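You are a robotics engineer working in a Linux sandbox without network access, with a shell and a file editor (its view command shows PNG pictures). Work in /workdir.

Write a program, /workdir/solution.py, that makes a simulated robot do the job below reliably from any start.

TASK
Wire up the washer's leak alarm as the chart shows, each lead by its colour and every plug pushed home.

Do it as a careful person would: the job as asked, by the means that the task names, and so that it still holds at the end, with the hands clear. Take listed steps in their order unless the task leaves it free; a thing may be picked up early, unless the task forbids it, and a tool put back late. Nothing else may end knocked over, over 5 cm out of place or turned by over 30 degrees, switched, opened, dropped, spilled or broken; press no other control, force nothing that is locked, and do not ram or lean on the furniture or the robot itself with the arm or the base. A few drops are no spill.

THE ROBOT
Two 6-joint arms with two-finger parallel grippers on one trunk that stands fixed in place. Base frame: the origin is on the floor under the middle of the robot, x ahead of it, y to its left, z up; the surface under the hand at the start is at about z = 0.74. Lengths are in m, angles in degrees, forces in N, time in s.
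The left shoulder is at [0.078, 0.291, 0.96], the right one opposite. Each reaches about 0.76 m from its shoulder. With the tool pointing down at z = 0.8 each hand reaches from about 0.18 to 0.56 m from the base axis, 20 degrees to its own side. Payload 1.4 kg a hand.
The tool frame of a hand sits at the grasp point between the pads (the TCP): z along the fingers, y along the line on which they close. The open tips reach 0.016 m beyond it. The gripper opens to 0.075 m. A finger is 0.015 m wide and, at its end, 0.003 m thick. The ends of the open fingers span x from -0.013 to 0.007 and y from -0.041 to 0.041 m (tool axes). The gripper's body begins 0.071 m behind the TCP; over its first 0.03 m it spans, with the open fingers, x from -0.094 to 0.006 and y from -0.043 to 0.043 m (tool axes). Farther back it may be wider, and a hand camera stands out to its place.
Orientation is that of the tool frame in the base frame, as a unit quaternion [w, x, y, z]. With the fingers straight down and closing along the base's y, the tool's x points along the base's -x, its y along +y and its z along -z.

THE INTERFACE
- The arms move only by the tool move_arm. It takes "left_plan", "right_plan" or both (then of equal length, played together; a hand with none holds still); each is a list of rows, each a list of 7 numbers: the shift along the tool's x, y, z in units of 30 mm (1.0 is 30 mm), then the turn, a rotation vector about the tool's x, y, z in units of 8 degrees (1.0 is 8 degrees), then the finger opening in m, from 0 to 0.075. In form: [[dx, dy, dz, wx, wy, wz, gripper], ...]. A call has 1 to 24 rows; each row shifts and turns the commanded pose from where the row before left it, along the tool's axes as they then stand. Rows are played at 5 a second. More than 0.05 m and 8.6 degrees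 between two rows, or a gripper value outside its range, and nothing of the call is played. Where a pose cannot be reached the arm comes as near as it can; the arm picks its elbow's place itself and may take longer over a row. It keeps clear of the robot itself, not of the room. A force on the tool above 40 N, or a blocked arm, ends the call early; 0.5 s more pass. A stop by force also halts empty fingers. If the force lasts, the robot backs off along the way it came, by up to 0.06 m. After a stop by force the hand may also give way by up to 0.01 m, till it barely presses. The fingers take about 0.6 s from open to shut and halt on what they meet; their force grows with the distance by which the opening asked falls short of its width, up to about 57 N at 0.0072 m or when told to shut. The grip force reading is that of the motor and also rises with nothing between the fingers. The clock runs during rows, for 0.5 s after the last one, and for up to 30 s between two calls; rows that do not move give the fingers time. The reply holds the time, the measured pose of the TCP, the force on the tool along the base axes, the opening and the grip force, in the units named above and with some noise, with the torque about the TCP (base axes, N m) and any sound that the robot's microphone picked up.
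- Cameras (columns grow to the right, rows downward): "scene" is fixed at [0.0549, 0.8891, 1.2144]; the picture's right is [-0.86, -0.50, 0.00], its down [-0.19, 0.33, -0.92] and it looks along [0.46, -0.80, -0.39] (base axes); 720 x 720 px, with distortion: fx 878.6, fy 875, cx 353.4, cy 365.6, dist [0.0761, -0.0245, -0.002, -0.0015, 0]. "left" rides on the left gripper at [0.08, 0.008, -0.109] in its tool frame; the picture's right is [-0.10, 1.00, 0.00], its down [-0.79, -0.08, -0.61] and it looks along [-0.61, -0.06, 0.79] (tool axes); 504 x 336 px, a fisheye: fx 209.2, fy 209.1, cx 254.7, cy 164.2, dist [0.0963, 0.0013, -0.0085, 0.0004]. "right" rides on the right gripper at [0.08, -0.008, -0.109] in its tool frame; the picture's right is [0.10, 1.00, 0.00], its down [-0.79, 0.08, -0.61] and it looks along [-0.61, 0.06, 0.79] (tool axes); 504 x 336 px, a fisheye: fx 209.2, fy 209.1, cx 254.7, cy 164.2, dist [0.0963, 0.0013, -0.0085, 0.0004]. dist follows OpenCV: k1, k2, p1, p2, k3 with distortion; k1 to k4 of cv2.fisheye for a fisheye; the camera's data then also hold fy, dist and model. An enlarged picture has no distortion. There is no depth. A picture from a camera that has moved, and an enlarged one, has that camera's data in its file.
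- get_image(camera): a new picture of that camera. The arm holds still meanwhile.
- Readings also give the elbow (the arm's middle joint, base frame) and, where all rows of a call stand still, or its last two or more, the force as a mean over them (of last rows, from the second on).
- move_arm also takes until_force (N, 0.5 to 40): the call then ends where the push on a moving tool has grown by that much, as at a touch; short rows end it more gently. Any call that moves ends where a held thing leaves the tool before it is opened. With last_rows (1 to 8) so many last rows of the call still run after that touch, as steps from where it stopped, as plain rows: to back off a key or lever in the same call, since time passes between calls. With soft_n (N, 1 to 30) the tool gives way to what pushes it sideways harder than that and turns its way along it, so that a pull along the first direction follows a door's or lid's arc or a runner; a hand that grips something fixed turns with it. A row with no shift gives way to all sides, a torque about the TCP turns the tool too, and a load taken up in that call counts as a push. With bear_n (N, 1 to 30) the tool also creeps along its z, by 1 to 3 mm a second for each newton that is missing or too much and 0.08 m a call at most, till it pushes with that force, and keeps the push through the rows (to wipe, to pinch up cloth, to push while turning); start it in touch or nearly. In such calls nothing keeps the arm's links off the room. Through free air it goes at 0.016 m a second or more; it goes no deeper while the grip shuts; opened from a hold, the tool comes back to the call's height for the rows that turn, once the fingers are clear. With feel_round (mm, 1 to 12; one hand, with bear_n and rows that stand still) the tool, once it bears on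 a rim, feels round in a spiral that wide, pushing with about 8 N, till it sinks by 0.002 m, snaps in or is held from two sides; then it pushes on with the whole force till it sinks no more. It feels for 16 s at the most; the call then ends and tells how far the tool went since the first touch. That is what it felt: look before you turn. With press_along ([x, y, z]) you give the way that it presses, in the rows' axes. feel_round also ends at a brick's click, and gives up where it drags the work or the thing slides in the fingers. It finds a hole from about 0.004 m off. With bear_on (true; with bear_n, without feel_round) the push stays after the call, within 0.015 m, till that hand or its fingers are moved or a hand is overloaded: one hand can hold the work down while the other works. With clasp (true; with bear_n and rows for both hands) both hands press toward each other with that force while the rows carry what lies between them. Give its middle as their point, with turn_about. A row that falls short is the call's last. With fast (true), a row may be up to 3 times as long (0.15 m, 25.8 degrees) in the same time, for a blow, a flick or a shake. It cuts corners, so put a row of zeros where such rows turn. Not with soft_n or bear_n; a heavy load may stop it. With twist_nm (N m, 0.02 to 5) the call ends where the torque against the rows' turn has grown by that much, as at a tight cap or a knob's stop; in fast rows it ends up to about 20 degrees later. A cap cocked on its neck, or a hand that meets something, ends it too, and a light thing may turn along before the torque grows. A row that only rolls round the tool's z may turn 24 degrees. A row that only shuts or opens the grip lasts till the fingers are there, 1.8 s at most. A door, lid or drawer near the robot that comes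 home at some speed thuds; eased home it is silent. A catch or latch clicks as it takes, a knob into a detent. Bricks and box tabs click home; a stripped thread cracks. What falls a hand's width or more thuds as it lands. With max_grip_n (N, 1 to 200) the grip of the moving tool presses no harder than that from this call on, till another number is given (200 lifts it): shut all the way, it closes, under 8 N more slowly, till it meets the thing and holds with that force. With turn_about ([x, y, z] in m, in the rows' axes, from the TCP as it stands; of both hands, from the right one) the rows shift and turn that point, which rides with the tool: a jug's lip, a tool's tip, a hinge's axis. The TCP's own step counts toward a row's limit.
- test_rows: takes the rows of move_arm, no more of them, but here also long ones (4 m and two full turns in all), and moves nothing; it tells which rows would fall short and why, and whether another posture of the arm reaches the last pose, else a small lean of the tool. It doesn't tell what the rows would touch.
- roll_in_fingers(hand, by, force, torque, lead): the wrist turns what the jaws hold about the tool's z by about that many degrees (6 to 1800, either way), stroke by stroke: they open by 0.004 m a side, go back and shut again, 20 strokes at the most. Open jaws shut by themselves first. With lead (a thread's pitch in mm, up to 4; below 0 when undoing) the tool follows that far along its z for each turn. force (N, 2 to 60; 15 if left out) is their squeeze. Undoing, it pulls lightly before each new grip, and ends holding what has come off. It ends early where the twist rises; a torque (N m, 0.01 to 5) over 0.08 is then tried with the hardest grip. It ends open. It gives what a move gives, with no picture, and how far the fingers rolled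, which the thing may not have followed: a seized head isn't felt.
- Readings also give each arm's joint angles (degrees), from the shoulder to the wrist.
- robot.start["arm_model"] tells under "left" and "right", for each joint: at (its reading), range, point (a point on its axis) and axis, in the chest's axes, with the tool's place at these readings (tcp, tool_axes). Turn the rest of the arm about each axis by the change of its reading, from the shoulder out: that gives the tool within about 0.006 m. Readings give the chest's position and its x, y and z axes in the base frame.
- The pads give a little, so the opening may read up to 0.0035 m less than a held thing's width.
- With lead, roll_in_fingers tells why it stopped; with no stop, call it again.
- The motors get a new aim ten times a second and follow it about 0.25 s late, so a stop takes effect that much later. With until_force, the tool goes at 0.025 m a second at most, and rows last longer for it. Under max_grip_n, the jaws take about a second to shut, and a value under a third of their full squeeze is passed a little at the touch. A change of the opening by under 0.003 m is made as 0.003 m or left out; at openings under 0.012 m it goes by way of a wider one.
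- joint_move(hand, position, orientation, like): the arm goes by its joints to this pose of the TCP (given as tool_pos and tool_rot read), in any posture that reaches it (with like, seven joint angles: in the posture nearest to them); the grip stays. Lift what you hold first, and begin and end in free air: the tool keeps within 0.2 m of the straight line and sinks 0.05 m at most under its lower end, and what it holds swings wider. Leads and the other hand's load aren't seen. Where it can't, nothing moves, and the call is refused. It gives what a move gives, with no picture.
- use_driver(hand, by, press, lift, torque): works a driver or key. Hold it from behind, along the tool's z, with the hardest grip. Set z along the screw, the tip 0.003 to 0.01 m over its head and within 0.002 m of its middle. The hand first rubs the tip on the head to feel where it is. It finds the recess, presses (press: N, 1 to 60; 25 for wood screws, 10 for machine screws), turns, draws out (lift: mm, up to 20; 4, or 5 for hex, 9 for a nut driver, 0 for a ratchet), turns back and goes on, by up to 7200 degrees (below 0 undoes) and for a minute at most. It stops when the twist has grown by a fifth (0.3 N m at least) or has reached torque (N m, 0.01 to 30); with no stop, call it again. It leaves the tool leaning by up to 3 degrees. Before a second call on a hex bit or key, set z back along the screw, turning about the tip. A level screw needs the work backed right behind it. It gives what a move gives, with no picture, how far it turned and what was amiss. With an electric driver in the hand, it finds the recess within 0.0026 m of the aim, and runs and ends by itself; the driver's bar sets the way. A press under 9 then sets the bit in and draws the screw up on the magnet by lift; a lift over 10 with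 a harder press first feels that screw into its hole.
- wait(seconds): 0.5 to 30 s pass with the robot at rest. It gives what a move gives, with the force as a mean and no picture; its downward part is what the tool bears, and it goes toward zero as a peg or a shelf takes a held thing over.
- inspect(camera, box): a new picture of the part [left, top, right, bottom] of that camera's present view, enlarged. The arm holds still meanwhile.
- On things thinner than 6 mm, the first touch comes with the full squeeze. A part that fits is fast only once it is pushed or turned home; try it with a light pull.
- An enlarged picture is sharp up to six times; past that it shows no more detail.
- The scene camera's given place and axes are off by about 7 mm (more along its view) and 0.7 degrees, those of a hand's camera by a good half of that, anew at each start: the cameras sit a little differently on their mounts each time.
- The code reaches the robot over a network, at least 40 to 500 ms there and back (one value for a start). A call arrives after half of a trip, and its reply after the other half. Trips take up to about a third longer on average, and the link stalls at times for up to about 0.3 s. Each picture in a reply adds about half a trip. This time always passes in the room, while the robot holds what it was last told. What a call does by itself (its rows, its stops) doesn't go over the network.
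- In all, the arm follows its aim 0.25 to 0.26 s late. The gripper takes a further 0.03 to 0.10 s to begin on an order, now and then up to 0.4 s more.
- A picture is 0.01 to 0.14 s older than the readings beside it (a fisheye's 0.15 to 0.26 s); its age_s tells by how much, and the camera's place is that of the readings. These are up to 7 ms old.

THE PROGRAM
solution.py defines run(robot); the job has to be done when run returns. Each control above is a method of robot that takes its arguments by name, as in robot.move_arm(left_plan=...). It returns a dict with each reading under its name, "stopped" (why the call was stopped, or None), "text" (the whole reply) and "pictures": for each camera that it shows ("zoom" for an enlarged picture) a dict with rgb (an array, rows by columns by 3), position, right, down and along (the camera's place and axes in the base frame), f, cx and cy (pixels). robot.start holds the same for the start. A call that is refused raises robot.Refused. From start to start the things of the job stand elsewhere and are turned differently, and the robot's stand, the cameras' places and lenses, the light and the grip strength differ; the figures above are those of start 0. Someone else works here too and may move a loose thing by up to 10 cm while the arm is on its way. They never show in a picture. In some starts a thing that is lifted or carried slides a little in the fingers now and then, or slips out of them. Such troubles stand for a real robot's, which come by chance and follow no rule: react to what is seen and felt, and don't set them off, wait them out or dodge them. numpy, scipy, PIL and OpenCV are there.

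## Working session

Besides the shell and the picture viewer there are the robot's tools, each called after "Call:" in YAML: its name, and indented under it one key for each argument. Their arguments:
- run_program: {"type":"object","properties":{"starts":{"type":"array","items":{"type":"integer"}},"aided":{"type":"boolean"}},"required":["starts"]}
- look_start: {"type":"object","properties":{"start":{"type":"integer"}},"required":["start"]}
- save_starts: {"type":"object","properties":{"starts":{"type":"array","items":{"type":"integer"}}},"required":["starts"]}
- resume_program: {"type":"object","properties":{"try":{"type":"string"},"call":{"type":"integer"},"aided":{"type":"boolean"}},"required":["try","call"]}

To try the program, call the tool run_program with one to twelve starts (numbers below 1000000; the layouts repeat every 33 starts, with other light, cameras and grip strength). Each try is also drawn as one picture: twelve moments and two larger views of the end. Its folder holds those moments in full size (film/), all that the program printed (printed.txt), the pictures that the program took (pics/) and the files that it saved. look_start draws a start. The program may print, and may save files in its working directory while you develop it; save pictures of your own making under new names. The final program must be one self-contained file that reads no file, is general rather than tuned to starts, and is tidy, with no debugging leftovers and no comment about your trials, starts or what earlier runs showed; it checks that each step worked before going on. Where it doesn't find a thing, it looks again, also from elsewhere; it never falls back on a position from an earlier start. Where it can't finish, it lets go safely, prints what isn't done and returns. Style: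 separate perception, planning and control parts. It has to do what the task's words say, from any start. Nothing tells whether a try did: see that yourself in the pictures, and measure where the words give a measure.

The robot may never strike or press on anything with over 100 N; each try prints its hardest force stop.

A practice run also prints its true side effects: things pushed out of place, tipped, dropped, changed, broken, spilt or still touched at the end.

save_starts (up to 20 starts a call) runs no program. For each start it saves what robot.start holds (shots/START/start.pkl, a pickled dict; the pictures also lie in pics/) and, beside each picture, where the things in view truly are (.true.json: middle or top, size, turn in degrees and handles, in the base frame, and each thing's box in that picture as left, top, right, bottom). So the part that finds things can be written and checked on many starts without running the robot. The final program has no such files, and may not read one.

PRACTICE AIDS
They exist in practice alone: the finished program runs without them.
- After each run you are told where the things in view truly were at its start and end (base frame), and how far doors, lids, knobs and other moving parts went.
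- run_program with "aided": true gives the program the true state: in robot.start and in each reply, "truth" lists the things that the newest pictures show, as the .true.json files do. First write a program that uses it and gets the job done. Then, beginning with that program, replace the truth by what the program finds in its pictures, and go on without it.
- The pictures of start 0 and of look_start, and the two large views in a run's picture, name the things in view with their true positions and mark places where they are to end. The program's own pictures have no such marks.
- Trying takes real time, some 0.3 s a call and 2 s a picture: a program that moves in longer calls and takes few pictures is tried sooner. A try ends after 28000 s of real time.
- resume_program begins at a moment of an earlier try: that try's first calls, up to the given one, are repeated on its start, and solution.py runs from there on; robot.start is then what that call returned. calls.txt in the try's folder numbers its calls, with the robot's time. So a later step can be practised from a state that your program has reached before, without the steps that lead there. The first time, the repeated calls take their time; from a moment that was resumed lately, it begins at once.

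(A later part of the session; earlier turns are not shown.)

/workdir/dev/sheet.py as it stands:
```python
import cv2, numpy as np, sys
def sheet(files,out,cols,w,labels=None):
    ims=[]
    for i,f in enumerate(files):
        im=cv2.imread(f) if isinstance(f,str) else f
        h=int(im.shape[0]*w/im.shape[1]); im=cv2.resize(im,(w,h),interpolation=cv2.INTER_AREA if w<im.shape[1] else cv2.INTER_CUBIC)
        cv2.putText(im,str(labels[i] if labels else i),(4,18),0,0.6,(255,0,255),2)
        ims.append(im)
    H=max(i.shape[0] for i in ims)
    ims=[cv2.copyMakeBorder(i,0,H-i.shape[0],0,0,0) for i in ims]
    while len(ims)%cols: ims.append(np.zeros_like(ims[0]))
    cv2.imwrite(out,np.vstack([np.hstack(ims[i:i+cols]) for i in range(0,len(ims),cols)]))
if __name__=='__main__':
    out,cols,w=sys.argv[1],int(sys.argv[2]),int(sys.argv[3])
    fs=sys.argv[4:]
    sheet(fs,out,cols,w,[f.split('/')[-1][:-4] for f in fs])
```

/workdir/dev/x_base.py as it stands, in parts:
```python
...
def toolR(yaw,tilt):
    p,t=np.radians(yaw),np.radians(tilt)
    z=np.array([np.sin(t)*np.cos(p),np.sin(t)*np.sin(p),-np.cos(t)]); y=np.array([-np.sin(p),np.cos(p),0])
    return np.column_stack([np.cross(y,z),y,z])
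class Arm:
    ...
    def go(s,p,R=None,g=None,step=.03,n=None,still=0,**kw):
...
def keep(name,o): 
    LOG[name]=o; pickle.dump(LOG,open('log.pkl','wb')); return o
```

```bash
cd /workdir; ls runs/004_start0 runs/004_start0/pics; head -c 9000 runs/004_start0/printed.txt; head runs/004_start0/calls.txt
```

```text
runs/004_start0:
calls.txt
film
film.png
log.pkl
pics
printed.txt
solution.py

runs/004_start0/pics:
000_left.json
000_left.png
000_right.json
000_right.png
000_scene.json
000_scene.png
002_left.json
002_left.png
004_left.json
004_left.png
005_zoom.json
005_zoom.png
006_zoom.json
006_zoom.png
007_zoom.json
007_zoom.png
009_zoom.json
009_zoom.png
010_zoom.json
010_zoom.png
011_zoom.json
011_zoom.png
['Refused', 'start']
left t=1.5 cmd [0.36 0.15 0.92] err mm [0.1 0.4 0.8] rot [-0.31  0.55  0.41] F [0.2 0.2 0.7] w 0.075 0.0 stop None []
clock: 1.5
left_tool_pos: [0.3601, 0.1504, 0.9208]
left_tool_rot: [0.169, -0.004, 0.986, -0.002]
left_wrist_force: [0.2, 0.2, 0.7]
left_moment: [0.0, 0.06, 0.0]
left_gripper_width: 0.075
left_gripper_force: 0.0
left_joint angles: [27.5, 7.6, 0.0, 109.6, 45.3, 98.7, 26.6]
left_elbow: [0.1089, 0.2751, 1.2222]
right_tool_pos: [0.2709, -0.4481, 0.991]
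right_tool_rot: [-0.005, 0.003, 1.0, -0.008]
right_wrist_force: [-0.3, 0.2, -0.1]
right_moment: [0.0, 0.0, 0.04]
right_gripper_width: 0.075
right_gripper_force: 0.0
right_joint angles: [-29.6, 5.0, 0.0, 97.0, 78.1, 91.0, -29.3]
right_elbow: [0.0969, -0.3209, 1.223]
left joints allow a turn about the tool's z of: [150.0, -90.0]
chest position: [0.0001, -0.0, 0.9599]
chest axes: [[1.0, 0.0, 0.0], [0.0, 1.0, 0.0], [0.0, 0.0, 1.0]]
dict_keys(['stopped', 'text', 'clock', 'left_tool_pos', 'left_tool_rot', 'left_wrist_force', 'left_moment', 'left_gripper_width', 'left_gripper_force', 'left_joint angles', 'left_elbow', 'right_tool_pos', 'right_tool_rot', 'right_wrist_force', 'right_moment', 'right_gripper_width', 'right_gripper_force', 'right_joint angles', 'right_elbow', "left joints allow a turn about the tool's z of", 'chest position', 'chest axes', 'pictures'])
taken
dict_keys(['stopped', 'text', 'taken', 'pictures'])
left t=3.7 cmd [0.42 0.15 0.8 ] err mm [ 2.2 -3.4  6.6] rot [-0.66 -0.29  0.32] F [-0.7  1.   0.8] w 0.02 0.0 stop None []
2.76 times; it has an f, cx and cy of its own
{'position': array([0.3019, 0.1543, 0.8708]), 'right': array([0.0837, 0.9961, 0.0308]), 'down': array([ 0.4498, -0.0654,  0.8908]), 'along': array([ 0.8893, -0.0607, -0.4535]), 'f': 576.9, 'cx': 250.8, 'cy': 280.3, 'age_s': 0.206, 'rgb': (504, 504, 3)}
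{'position': array([0.3019, 0.1543, 0.8708]), 'right': array([0.0837, 0.9961, 0.0308]), 'down': array([ 0.4498, -0.0654,  0.8907]), 'along': array([ 0.8892, -0.0606, -0.4536]), 'f': 117.5, 'cx': 251.8, 'cy': 251.8, 'age_s': 0.181, 'rgb': (504, 504, 3)}
{'position': array([0.3019, 0.1544, 0.8707]), 'right': array([0.0837, 0.9961, 0.0309]), 'down': array([ 0.4499, -0.0654,  0.8907]), 'along': array([ 0.8892, -0.0606, -0.4536]), 'f': 1290.6, 'cx': 282.1, 'cy': 278.8, 'age_s': 0.202, 'rgb': (504, 504, 3)}
{'position': array([0.0549, 0.8891, 1.2144]), 'right': array([-0.865 , -0.5017,  0.    ]), 'down': array([-0.1938,  0.3341, -0.9224]), 'along': array([ 0.4628, -0.7979, -0.3862]), 'f': 1922.1, 'cx': 334.3, 'cy': 240.7, 'age_s': 0.079, 'rgb': (720, 720, 3)}
left t=7.5 cmd [0.42 0.15 0.8 ] err mm [ 1.9 -3.2  6.4] rot [-0.66 -0.18  0.32] F [-0.8  0.2  0.5] w 0.02 0.0 stop None []
left t=8.5 cmd [0.42 0.15 0.8 ] err mm [ 1.9 -3.1  6.3] rot [-0.66 -0.18  0.32] F [-0.5  0.4  0.5] w 0.02 0.0 stop None []
left t=9.5 cmd [0.42 0.15 0.8 ] err mm [ 1.8 -3.1  6.3] rot [-0.66 -0.18  0.32] F [-0.3  0.3  1.5] w 0.02 0.1 stop None []
left t=10.5 cmd [0.42 0.15 0.8 ] err mm [ 1.8 -3.   6.2] rot [-0.66 -0.18  0.32] F [0.  0.4 0.7] w 0.02 0.0 stop None []
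left t=11.4 cmd [0.42  0.151 0.8  ] err mm [ 1.7 -4.   6.1] rot [-0.66 -0.18  0.32] F [-0.6 -0.8  0.9] w 0.02 0.0 stop None []
left t=12.4 cmd [0.42  0.152 0.8  ] err mm [ 1.9 -3.8  6. ] rot [-0.52 -0.18  0.24] F [-0.2 -1.5  1.8] w 0.02 0.0 stop None []
left t=13.4 cmd [0.42  0.153 0.8  ] err mm [ 1.6 -3.3  5.4] rot [-0.41 -0.18  0.26] F [ 0.8 -1.   0.6] w 0.02 0.1 stop None []
left t=14.3 cmd [0.42  0.154 0.8  ] err mm [ 1.1 -2.9  4. ] rot [-0.41  0.04  0.26] F [-0.9 -0.6  1. ] w 0.02 0.1 stop None []
left t=15.3 cmd [0.42  0.155 0.8  ] err mm [ 1.2 -3.4  3.9] rot [-0.32  0.04  0.4 ] F [ 0.2 -0.6  0.6] w 0.02 0.0 stop None []
left t=16.2 cmd [0.42  0.156 0.8  ] err mm [ 1.5 -2.5  3.7] rot [-0.32 -0.07  0.4 ] F [ 0.1 -0.1  0.6] w 0.02 0.1 stop None []
left t=17.2 cmd [0.42  0.155 0.8  ] err mm [ 1.4 -1.5  3.6] rot [-0.21  0.04  0.42] F [-1.1 -0.5  0.9] w 0.02 0.0 stop None []
left t=18.2 cmd [0.42  0.154 0.8  ] err mm [ 1.2 -1.   3.6] rot [-0.3   0.04  0.29] F [-0.1  0.   0.8] w 0.02 0.1 stop None []
left t=19.2 cmd [0.42  0.153 0.8  ] err mm [ 1.1 -0.1  3.6] rot [-0.3   0.04  0.29] F [0.1 0.3 0.3] w 0.02 0.0 stop None []
left t=20.2 cmd [0.42  0.152 0.8  ] err mm [0.5 0.  3.3] rot [-0.27 -0.07  0.17] F [-1.1 -0.1 -1. ] w 0.02 0.1 stop None []
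left t=21.1 cmd [0.42  0.151 0.8  ] err mm [0.4 0.6 3.4] rot [-0.25 -0.07  0.06] F [-0.6  0.   0.7] w 0.02 0.1 stop None []
left t=22.1 cmd [0.42 0.15 0.8 ] err mm [0.2 0.8 3.4] rot [-0.22  0.04 -0.05] F [ 0.  -0.4 -0.5] w 0.02 0.1 stop None []
left t=23.0 cmd [0.42  0.15  0.801] err mm [0.2 0.8 2.4] rot [-0.22  0.04 -0.05] F [-1.3  0.2  0.9] w 0.02 0.1 stop None []
left t=24.0 cmd [0.42  0.15  0.802] err mm [0.3 0.8 1.5] rot [-0.22 -0.07 -0.05] F [-0.4  1.  -0.8] w 0.02 0.1 stop None []
left t=25.0 cmd [0.42  0.15  0.803] err mm [0.3 0.8 0.5] rot [-0.22 -0.07 -0.05] F [ 0.   0.6 -0.8] w 0.02 0.1 stop None []
left t=26.0 cmd [0.42  0.15  0.804] err mm [ 0.   0.9 -0.5] rot [-0.22  0.04 -0.05] F [-0.4  0.4  0.1] w 0.02 0.0 stop None []
left t=26.9 cmd [0.42  0.15  0.805] err mm [-0.5  0.7 -1.5] rot [-0.22  0.18 -0.05] F [-0.4  0.7  0.3] w 0.02 0.0 stop None []
left t=27.9 cmd [0.42  0.15  0.806] err mm [-1.2  0.9 -2.7] rot [-0.11  0.29 -0.02] F [-0.3  0.4  0. ] w 0.02 0.1 stop None []
left t=29.1 cmd [0.42  0.15  0.805] err mm [-1.1  1.  -1.7] rot [-0.11  0.29 -0.02] F [-0.4  0.5 -0.5] w 0.02 0.1 stop None []
left t=30.1 cmd [0.42  0.15  0.804] err mm [-1.   0.8 -0.7] rot [-0.11  0.29 -0.02] F [-0.9  0.3 -0.1] w 0.02 0.0 stop None []
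left t=31.1 cmd [0.42  0.15  0.803] err mm [-1.1  0.7  0.4] rot [-0.11  0.29 -0.02] F [ 0.  1. -1.] w 0.02 0.0 stop None []
left t=32.0 cmd [0.42  0.15  0.802] err mm [-1.2  0.6  1.3] rot [-0.11  0.29 -0.02] F [0.3 0.1 0.2] w 0.02 0.1 stop None []
left t=33.0 cmd [0.42  0.15  0.801] err mm [-1.1  0.7  2.3] rot [-0.11  0.29 -0.02] F [-0.4  1.1  0.9] w 0.02 0.1 stop None []
left t=33.9 cmd [0.42 0.15 0.8 ] err mm [-0.8  0.6  3.3] rot [-0.22  0.18 -0.05] F [-1.1  0.1  0.7] w 0.02 0.1 stop None []
left t=34.9 cmd [0.421 0.15  0.8  ] err mm [-1.7  0.6  3.3] rot [-0.22  0.18 -0.05] F [-0.6 -0.3  0.6] w 0.02 0.0 stop None []
left t=35.9 cmd [0.422 0.15  0.8  ] err mm [-2.9  0.8  2.4] rot [-0.11  0.29 -0.02] F [-0.8  1.1  0.1] w 0.02 0.0 stop None []
left t=36.8 cmd [0.423 0.15  0.8  ] err mm [-3.2  0.7  2.4] rot [-0.11  0.29 -0.02] F [-1.3  0.7 -0.4] w 0.02 0.0 stop None []
left t=37.8 cmd [0.424 0.15  0.8  ] err mm [-2.7  0.8  1.8] rot [-0.14  0.29  0.09] F [-2.2  0.4  1.4] w 0.02 0.0 stop None []
left t=38.8 cmd [0.425 0.15  0.8  ] err mm [-3.5  1.   1.9] rot [-0.14  0.29  0.09] F [-0.8  0.7  0.4] w 0.02 0.1 stop None []
left t=39.8 cmd [0.426 0.15  0.8  ] err mm [-2.4  0.   2.7] rot [-0.14  0.18  0.09] F [-1.7  0.1  0.5] w 0.02 0.1 stop None []
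left t=40.7 cmd [0.425 0.15  0.8  ] err mm [-1.4 -0.1  2.8] rot [-0.14  0.18  0.09] F [-1.1  0.8  0.8] w 0.02 0.2 stop None []
left t=41.7 cmd [0.424 0.15  0.8  ] err mm [-0.5 -0.3  2.7] rot [-0.14  0.18  0.09] F [-0.1  1.4 -0.1] w 0.02 0.0 stop None []
left t=42.7 cmd [0.423 0.15  0.8  ] err mm [ 0.7 -1.   2.7] rot [-0.11  0.18 -0.02] F [ 0.1  1.3 -0.2] w 0.02 0.1 stop None []
left t=43.7 cmd [0.422 0.15  0.8  ] err mm [ 1.4 -1.5  2.9] rot [-0.22  0.04 -0.05] F [ 1.2 -0.6  0.4] w 0.02 0.0 stop None []
left t=44.6 cmd [0.421 0.15  0.8  ] err mm [ 1.3 -0.7  2.2] rot [-0.22  0.18 -0.05] F [ 0.2 -1.  -0.1] w 0.02 0.0 stop None []
left t=45.6 cmd [0.42 0.15 0.8 ] err mm [ 0.3 -0.2  0.6] rot [ 0.02  0.4  -0.11] F [ 0.1 -0.6  1.3] w 0.02 0.2 stop None []
1 1.5 s move_arm
2 1.8 s get_image
3 3.7 s move_arm
4 4.0 s get_image
5 4.4 s inspect
6 4.8 s inspect
7 5.2 s inspect
8 5.6 s inspect
9 6.0 s inspect
10 6.4 s inspect
```

```bash
cd /workdir; P=runs/004_start0/pics; python3 dev/sheet.py view/a.png 3 640 $P/002_left.png $P/004_left.png $P/005_zoom.png $P/006_zoom.png $P/007_zoom.png $P/009_zoom.png $P/010_zoom.png $P/011_zoom.png; sed -n 1,15p runs/004_start0/calls.txt
```

```text
1 1.5 s move_arm
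2 1.8 s get_image
3 3.7 s move_arm
4 4.0 s get_image
5 4.4 s inspect
6 4.8 s inspect
7 5.2 s inspect
8 5.6 s inspect
9 6.0 s inspect
10 6.4 s inspect
11 7.5 s move_arm
12 8.5 s move_arm
13 9.5 s move_arm
14 10.5 s move_arm
15 11.4 s move_arm
```

View /workdir/view/a.png

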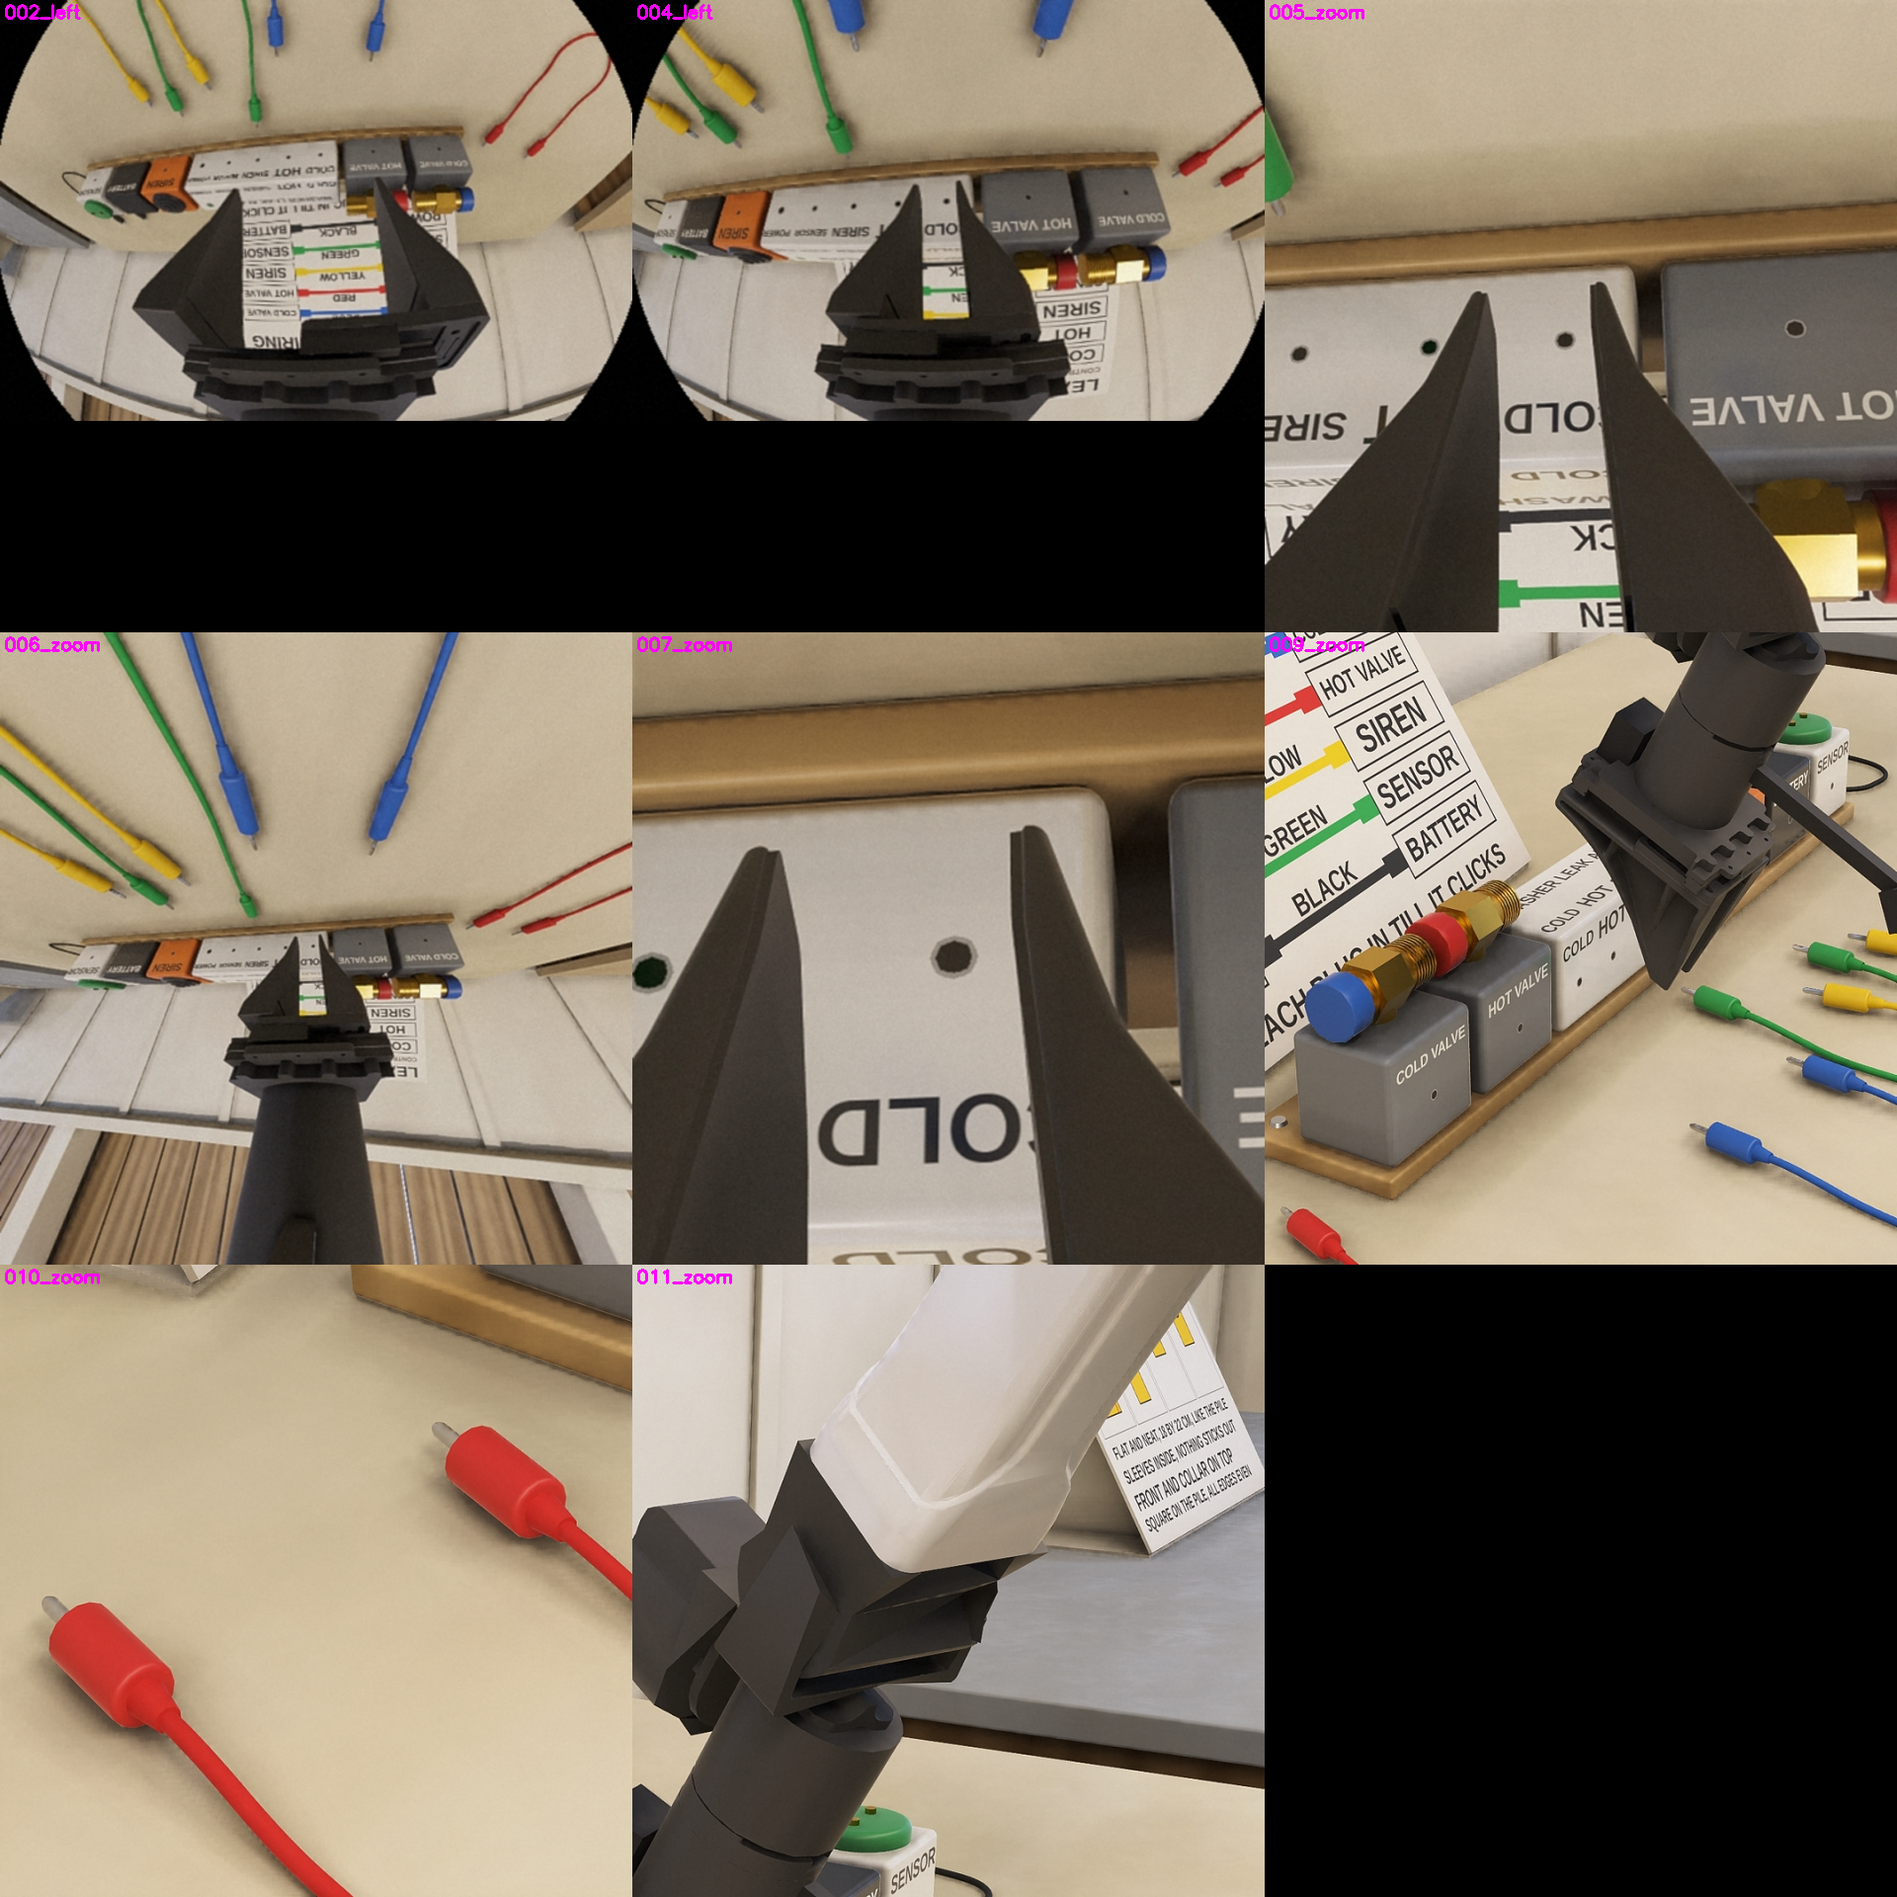

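```bash
cd /workdir; cat >> dev/x_base.py <<'E'
def project(pic,P):
    P=np.atleast_2d(P)-pic['position']; x,y,z=P@pic['right'],P@pic['down'],P@pic['along']
    if pic.get('model')=='fisheye':
        r=np.hypot(x,y); th=np.arctan2(r,z); k=pic['dist']; td=th*(1+k[0]*th**2+k[1]*th**4+k[2]*th**6+k[3]*th**8); s=td/np.maximum(r,1e-9); a,b=x*s,y*s
    else:
        a,b=x/z,y/z
        if 'dist' in pic:
            k1,k2,p1,p2,k3=pic['dist']; r2=a*a+b*b; s=1+k1*r2+k2*r2**2+k3*r2**3
            a,b=a*s+2*p1*a*b+p2*(r2+2*a*a), b*s+p1*(r2+2*b*b)+2*p2*a*b
    return np.column_stack([pic['f']*a+pic['cx'],pic.get('fy',pic['f'])*b+pic['cy']])
def zoom(robot,cam,uv,half):
    W,H=(720,720) if cam=='scene' else (504,336)
    u=min(max(uv[0],half),W-half); v=min(max(uv[1],half),H-half)
    return robot.inspect(camera=cam,box=[int(u-half),int(v-half),int(u+half),int(v+half)])
E
cat dev/x_base.py > solution.py; cat >> solution.py <<'E'
def run(robot):
    L=Arm(robot,'left'); Rr=Arm(robot,'right')
    sc=robot.start['pictures']['scene']
    def face(y): return np.array([.525-.1*(y-.15),y,.775])
    k=0
    for A,ys in ((L,[.28,.2,.12,.04]),(Rr,[-.2,-.12,-.04])):
        if A is Rr: L.go([.3,.3,.95],toolR(0,10))
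        for y in ys:
            A.go(face(y)+[-.07,0,.075],toolR(5,50),still=2)
            o=keep(f'w{k}',robot.get_image(camera=A.side)); pic=o['pictures'][A.side]
            uv=project(pic,face(y))[0]
            keep(f'z{k}',zoom(robot,A.side,uv,55)); keep(f'm{k}',zoom(robot,A.side,uv,120)); k+=1
    # black plug close
    Rr.go([.45,-.3,.92],toolR(0,20))
    Rr.go([.64,-.30,.80],toolR(10,5),still=2)
    pic=keep('bw',robot.get_image(camera='right'))['pictures']['right']
    keep('bz',zoom(robot,'right',project(pic,[.661,-.297,.747])[0],42))
    Rr.go([.64,-.30,.83],toolR(10,5)); Rr.go([.62,-.30,.83],toolR(-70,0)); Rr.go([.661,-.27,.80],toolR(-79,0),still=2)
    pic=keep('bw2',robot.get_image(camera='right'))['pictures']['right']
    keep('bz2',zoom(robot,'right',project(pic,[.661,-.297,.747])[0],42))
    Rr.go([.62,-.30,.9],toolR(0,0)); Rr.go([.3,-.4,.95],toolR(0,0))
    # red plug from the side
    L.go([.5,.42,.9],toolR(0,0)); L.go([.523,.43,.80],toolR(72,0),still=2)
    pic=keep('rw',robot.get_image(camera='left'))['pictures']['left']
    keep('rz',zoom(robot,'left',project(pic,[.523,.459,.747])[0],42))
    # finger profile
    p=np.array([.36,.45,.90]); d=p-sc['position']; yaw=np.degrees(np.arctan2(d[1],d[0]))+90
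    L.go([.45,.45,.9],toolR(30,0))
    Rz=toolR(yaw,0); el=np.arctan2(-d[2],np.hypot(d[0],d[1])); Rz=Rot.from_rotvec(-Rz[:,0]*el).as_matrix()@Rz
    if abs(Rz[:,1]@d/np.linalg.norm(d))<.99: Rz=Rot.from_rotvec(2*Rz[:,0]*el).as_matrix()@Rz
    keep('fp',L.go(p,Rz,g=0,still=3))
    keep('fz',zoom(robot,'scene',project(sc,p-.03*Rz[:,2]-.03*Rz[:,0])[0],130))
    keep('fc',zoom(robot,'left',[254,150],42))
E
```

```text
(no output)
```

Call:
run_program:
  starts: [0]

```text
start 0: the program ran to its end; ended at 54 s after 48 calls; force stops 1, the hardest at 50 N; side effects: none; picture: runs/005_start0/film.png
truly, at the start (base frame, m): blue lead middle [0.24, 0.174, 0.743]; blue plug middle [0.358, 0.201, 0.747], turned -99.0 degrees; blue plug middle [0.343, 0.111, 0.747], turned -99.0 degrees; red lead middle [0.402, 0.45, 0.743]; red plug middle [0.523, 0.459, 0.747], turned -108.0 degrees; red plug middle [0.494, 0.372, 0.747], turned -108.0 degrees; yellow lead middle [0.26, -0.032, 0.744]; yellow plug middle [0.369, 0.02, 0.747], turned -83.0 degrees; yellow plug middle [0.374, -0.065, 0.747], turned -85.0 degrees; green lead middle [0.307, 0.041, 0.743]; green plug middle [0.433, 0.065, 0.747], turned -103.0 degrees; green plug middle [0.398, -0.027, 0.747], turned -96.0 degrees; black lead middle [0.562, -0.363, 0.743]; black plug middle [0.661, -0.297, 0.747], turned -79.0 degrees; black plug middle [0.678, -0.388, 0.747], turned -79.0 degrees
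truly, at the end (base frame, m): blue lead middle [0.24, 0.174, 0.743]; blue plug middle [0.358, 0.201, 0.747], turned -99.0 degrees; blue plug middle [0.343, 0.111, 0.747], turned -99.0 degrees; red lead middle [0.402, 0.45, 0.743]; red plug middle [0.523, 0.459, 0.747], turned -108.0 degrees; red plug middle [0.494, 0.372, 0.747], turned -108.0 degrees; yellow lead middle [0.26, -0.032, 0.744]; yellow plug middle [0.369, 0.02, 0.747], turned -83.0 degrees; yellow plug middle [0.374, -0.065, 0.747], turned -85.0 degrees; green lead middle [0.307, 0.041, 0.743]; green plug middle [0.433, 0.065, 0.747], turned -103.0 degrees; green plug middle [0.398, -0.027, 0.747], turned -96.0 degrees; black lead middle [0.562, -0.363, 0.743]; black plug middle [0.661, -0.297, 0.747], turned -79.0 degrees; black plug middle [0.678, -0.388, 0.747], turned -79.0 degrees; wiring chart middle [0.721, 0.144, 0.873], turned -84.0 degrees
] w 0.075 0.2 stop None []
left t=5.8 cmd [0.45 0.2  0.85] err mm [0.6 0.3 1.3] rot [-0.3  -0.63 -0.22] F [-1.4  0.4  0.3] w 0.075 0.0 stop None []
left t=8.8 cmd [0.458 0.12  0.85 ] err mm [-0.5  0.4  3.7] rot [-0.52 -0.49 -0.32] F [-0.3  1.8 -0.4] w 0.075 0.1 stop None []
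left t=11.7 cmd [0.466 0.04  0.85 ] err mm [-0.2  1.7  3.3] rot [-0.57 -0.49 -0.22] F [-0.7  1.3  0.7] w 0.075 0.1 stop None []
left t=15.8 cmd [0.3  0.3  0.95] err mm [ 0.2  0.2 -6.1] rot [0.41 0.71 0.61] F [-0.8 -0.7 -1.1] w 0.075 0.1 stop None []
right t=19.4 cmd [ 0.49 -0.2   0.85] err mm [-1.9 -1.1  6.8] rot [0.07 0.41 0.23] F [-0.4  0.   1. ] w 0.075 0.0 stop None []
right t=22.4 cmd [ 0.482 -0.12   0.85 ] err mm [ 0.2 -1.5  3.9] rot [ 0.47 -0.34  0.27] F [-0.6 -1.1 -0.1] w 0.075 0.0 stop None []
right t=25.4 cmd [ 0.474 -0.04   0.85 ] err mm [ 1.4 -2.9  5.1] rot [ 0.51 -0.18  0.16] F [-0.4 -1.7  0.6] w 0.075 0.0 stop None []
right t=29.3 cmd [ 0.45 -0.3   0.92] err mm [-0.1  0.8  1.3] rot [-0.39 -0.87 -0.42] F [-1.4  1.  -0.3] w 0.075 0.2 stop None []
right t=31.3 cmd [ 0.64 -0.3   0.8 ] err mm [-63.6  -0.5  39.1] rot [ 0.22 -4.19 -3.92] F [-0.9 -1.5  0.9] w 0.075 0.1 stop None []
right t=33.1 cmd [ 0.64 -0.3   0.83] err mm [-62.4  -0.4  19.3] rot [ 0.18 -5.11 -3.92] F [-1.3 -0.1  0.4] w 0.075 0.0 stop None []
right t=36.3 cmd [ 0.62 -0.3   0.83] err mm [-66.3   1.6   7.6] rot [ 0.17 -3.75 -2.59] F [ 4.  -0.3 -0.5] w 0.075 0.1 stop None []
right t=37.5 cmd [ 0.661 -0.27   0.8  ] err mm [-63.2  -6.8  18. ] rot [ 0.35 -4.45 -2.64] F [ 3.1 -0.2 -1.5] w 0.075 0.1 stop None []
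right t=39.6 cmd [ 0.62 -0.3   0.9 ] err mm [-17.9  22.4 -57.2] rot [  5.19  -6.3  -75.71] F [-1.8  0.5  1. ] w 0.075 0.2 stop None []
right t=41.6 cmd [ 0.3  -0.4   0.95] err mm [ 255.7  222.7 -102.5] rot [  5.45 -13.99 -76.02] F [-3.8 -0.3 -0.7] w 0.075 0.1 stop stopped in row 7 (right hand): the force on the tool passed its limit at 50 N (the readings are from after the stop); the commanded pose is now the measured one []
left t=44.0 cmd [0.5  0.42 0.9 ] err mm [-1.8  0.2 -3.8] rot [-0.11  0.46  0.46] F [-3.8 -1.2 -1.3] w 0.075 0.2 stop None []
left t=47.4 cmd [0.523 0.43  0.8  ] err mm [1.7 2.8 0.5] rot [ 0.52 -0.33 -0.07] F [0.1 1.3 0.5] w 0.075 0.1 stop None []
left t=50.3 cmd [0.45 0.45 0.9 ] err mm [  2.9   1.5 -12.1] rot [0.29 0.67 0.85] F [-0.6 -0.2 -0.7] w 0.075 0.2 stop None []
left t=52.7 cmd [0.36 0.45 0.9 ] err mm [ 1.9  2.  -8.9] rot [-0.21  0.98  0.49] F [ 2.4  0.4 -0.5] w 0.0 40.1 stop None []
```

```bash
cd /workdir; P=runs/005_start0/pics; ls $P/*.png | xargs -n1 basename | tr '\n' ' '; python3 -c "
import pickle,sys,cv2
sys.path.insert(0,'dev')
from sheet import sheet
L=pickle.load(open('runs/005_start0/log.pkl','rb'))
g=lambda k: cv2.cvtColor(list(L[k]['pictures'].values())[0]['rgb'],cv2.COLOR_RGB2BGR)
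ks=['z%d'%i for i in range(7)]+['m1','m5','bz','bz2','rz']
sheet([g(k)[::-1,::-1].copy() for k in ks],'view/a.png',4,504,ks)
sheet([g(k) for k in ['fz','fc']],'view/b.png',2,720,['fz','fc'])
print(L['fp']['text'])
"; grep -n -i "short\|reach" runs/005_start0/printed.txt
```

```text
000_left.png 000_right.png 000_scene.png 002_left.png 003_zoom.png 004_zoom.png 007_left.png 008_zoom.png 009_zoom.png 011_left.png 012_zoom.png 013_zoom.png 016_left.png 017_zoom.png 018_zoom.png 022_right.png 023_zoom.png 024_zoom.png 026_right.png 027_zoom.png 028_zoom.png 031_right.png 032_zoom.png 033_zoom.png 037_right.png 038_zoom.png 043_right.png 044_zoom.png 050_left.png 051_zoom.png 055_zoom.png 056_zoom.png clock: 52.7
left_tool_pos: [0.3619, 0.452, 0.8911]
left_tool_rot: [-0.088, -0.29, 0.919, 0.251]
left_wrist_force: [2.4, 0.4, -0.5]
left_mean force: [2.58, 0.47, -0.19]
left_moment: [0.0, 0.04, -0.02]
left_gripper_width: 0.0
left_gripper_force: 40.1
left_joint angles: [-15.7, 36.3, 0.0, 83.0, 72.9, 118.5, 22.5]
left_elbow: [0.2302, 0.348, 1.173]
right_tool_pos: [0.5592, -0.1765, 0.8515]
right_tool_rot: [0.114, 0.615, 0.779, 0.05]
right_wrist_force: [-1.8, 0.2, -0.9]
right_mean force: [-0.62, 0.21, -0.18]
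right_moment: [-0.03, -0.01, 0.0]
right_gripper_width: 0.075
right_gripper_force: 0.0
right_joint angles: [11.0, 47.2, 0.0, 67.8, 52.0, 96.1, 86.9]
right_elbow: [0.2702, -0.259, 1.139]
left joints allow a turn about the tool's z of: [140.0, -90.0]
chest position: [0.0001, -0.0, 0.9599]
chest axes: [[1.0, 0.0, 0.0], [0.0, 1.0, 0.0], [0.0, 0.0, 1.0]]
stops so far: 1, the hardest at 50 N
```

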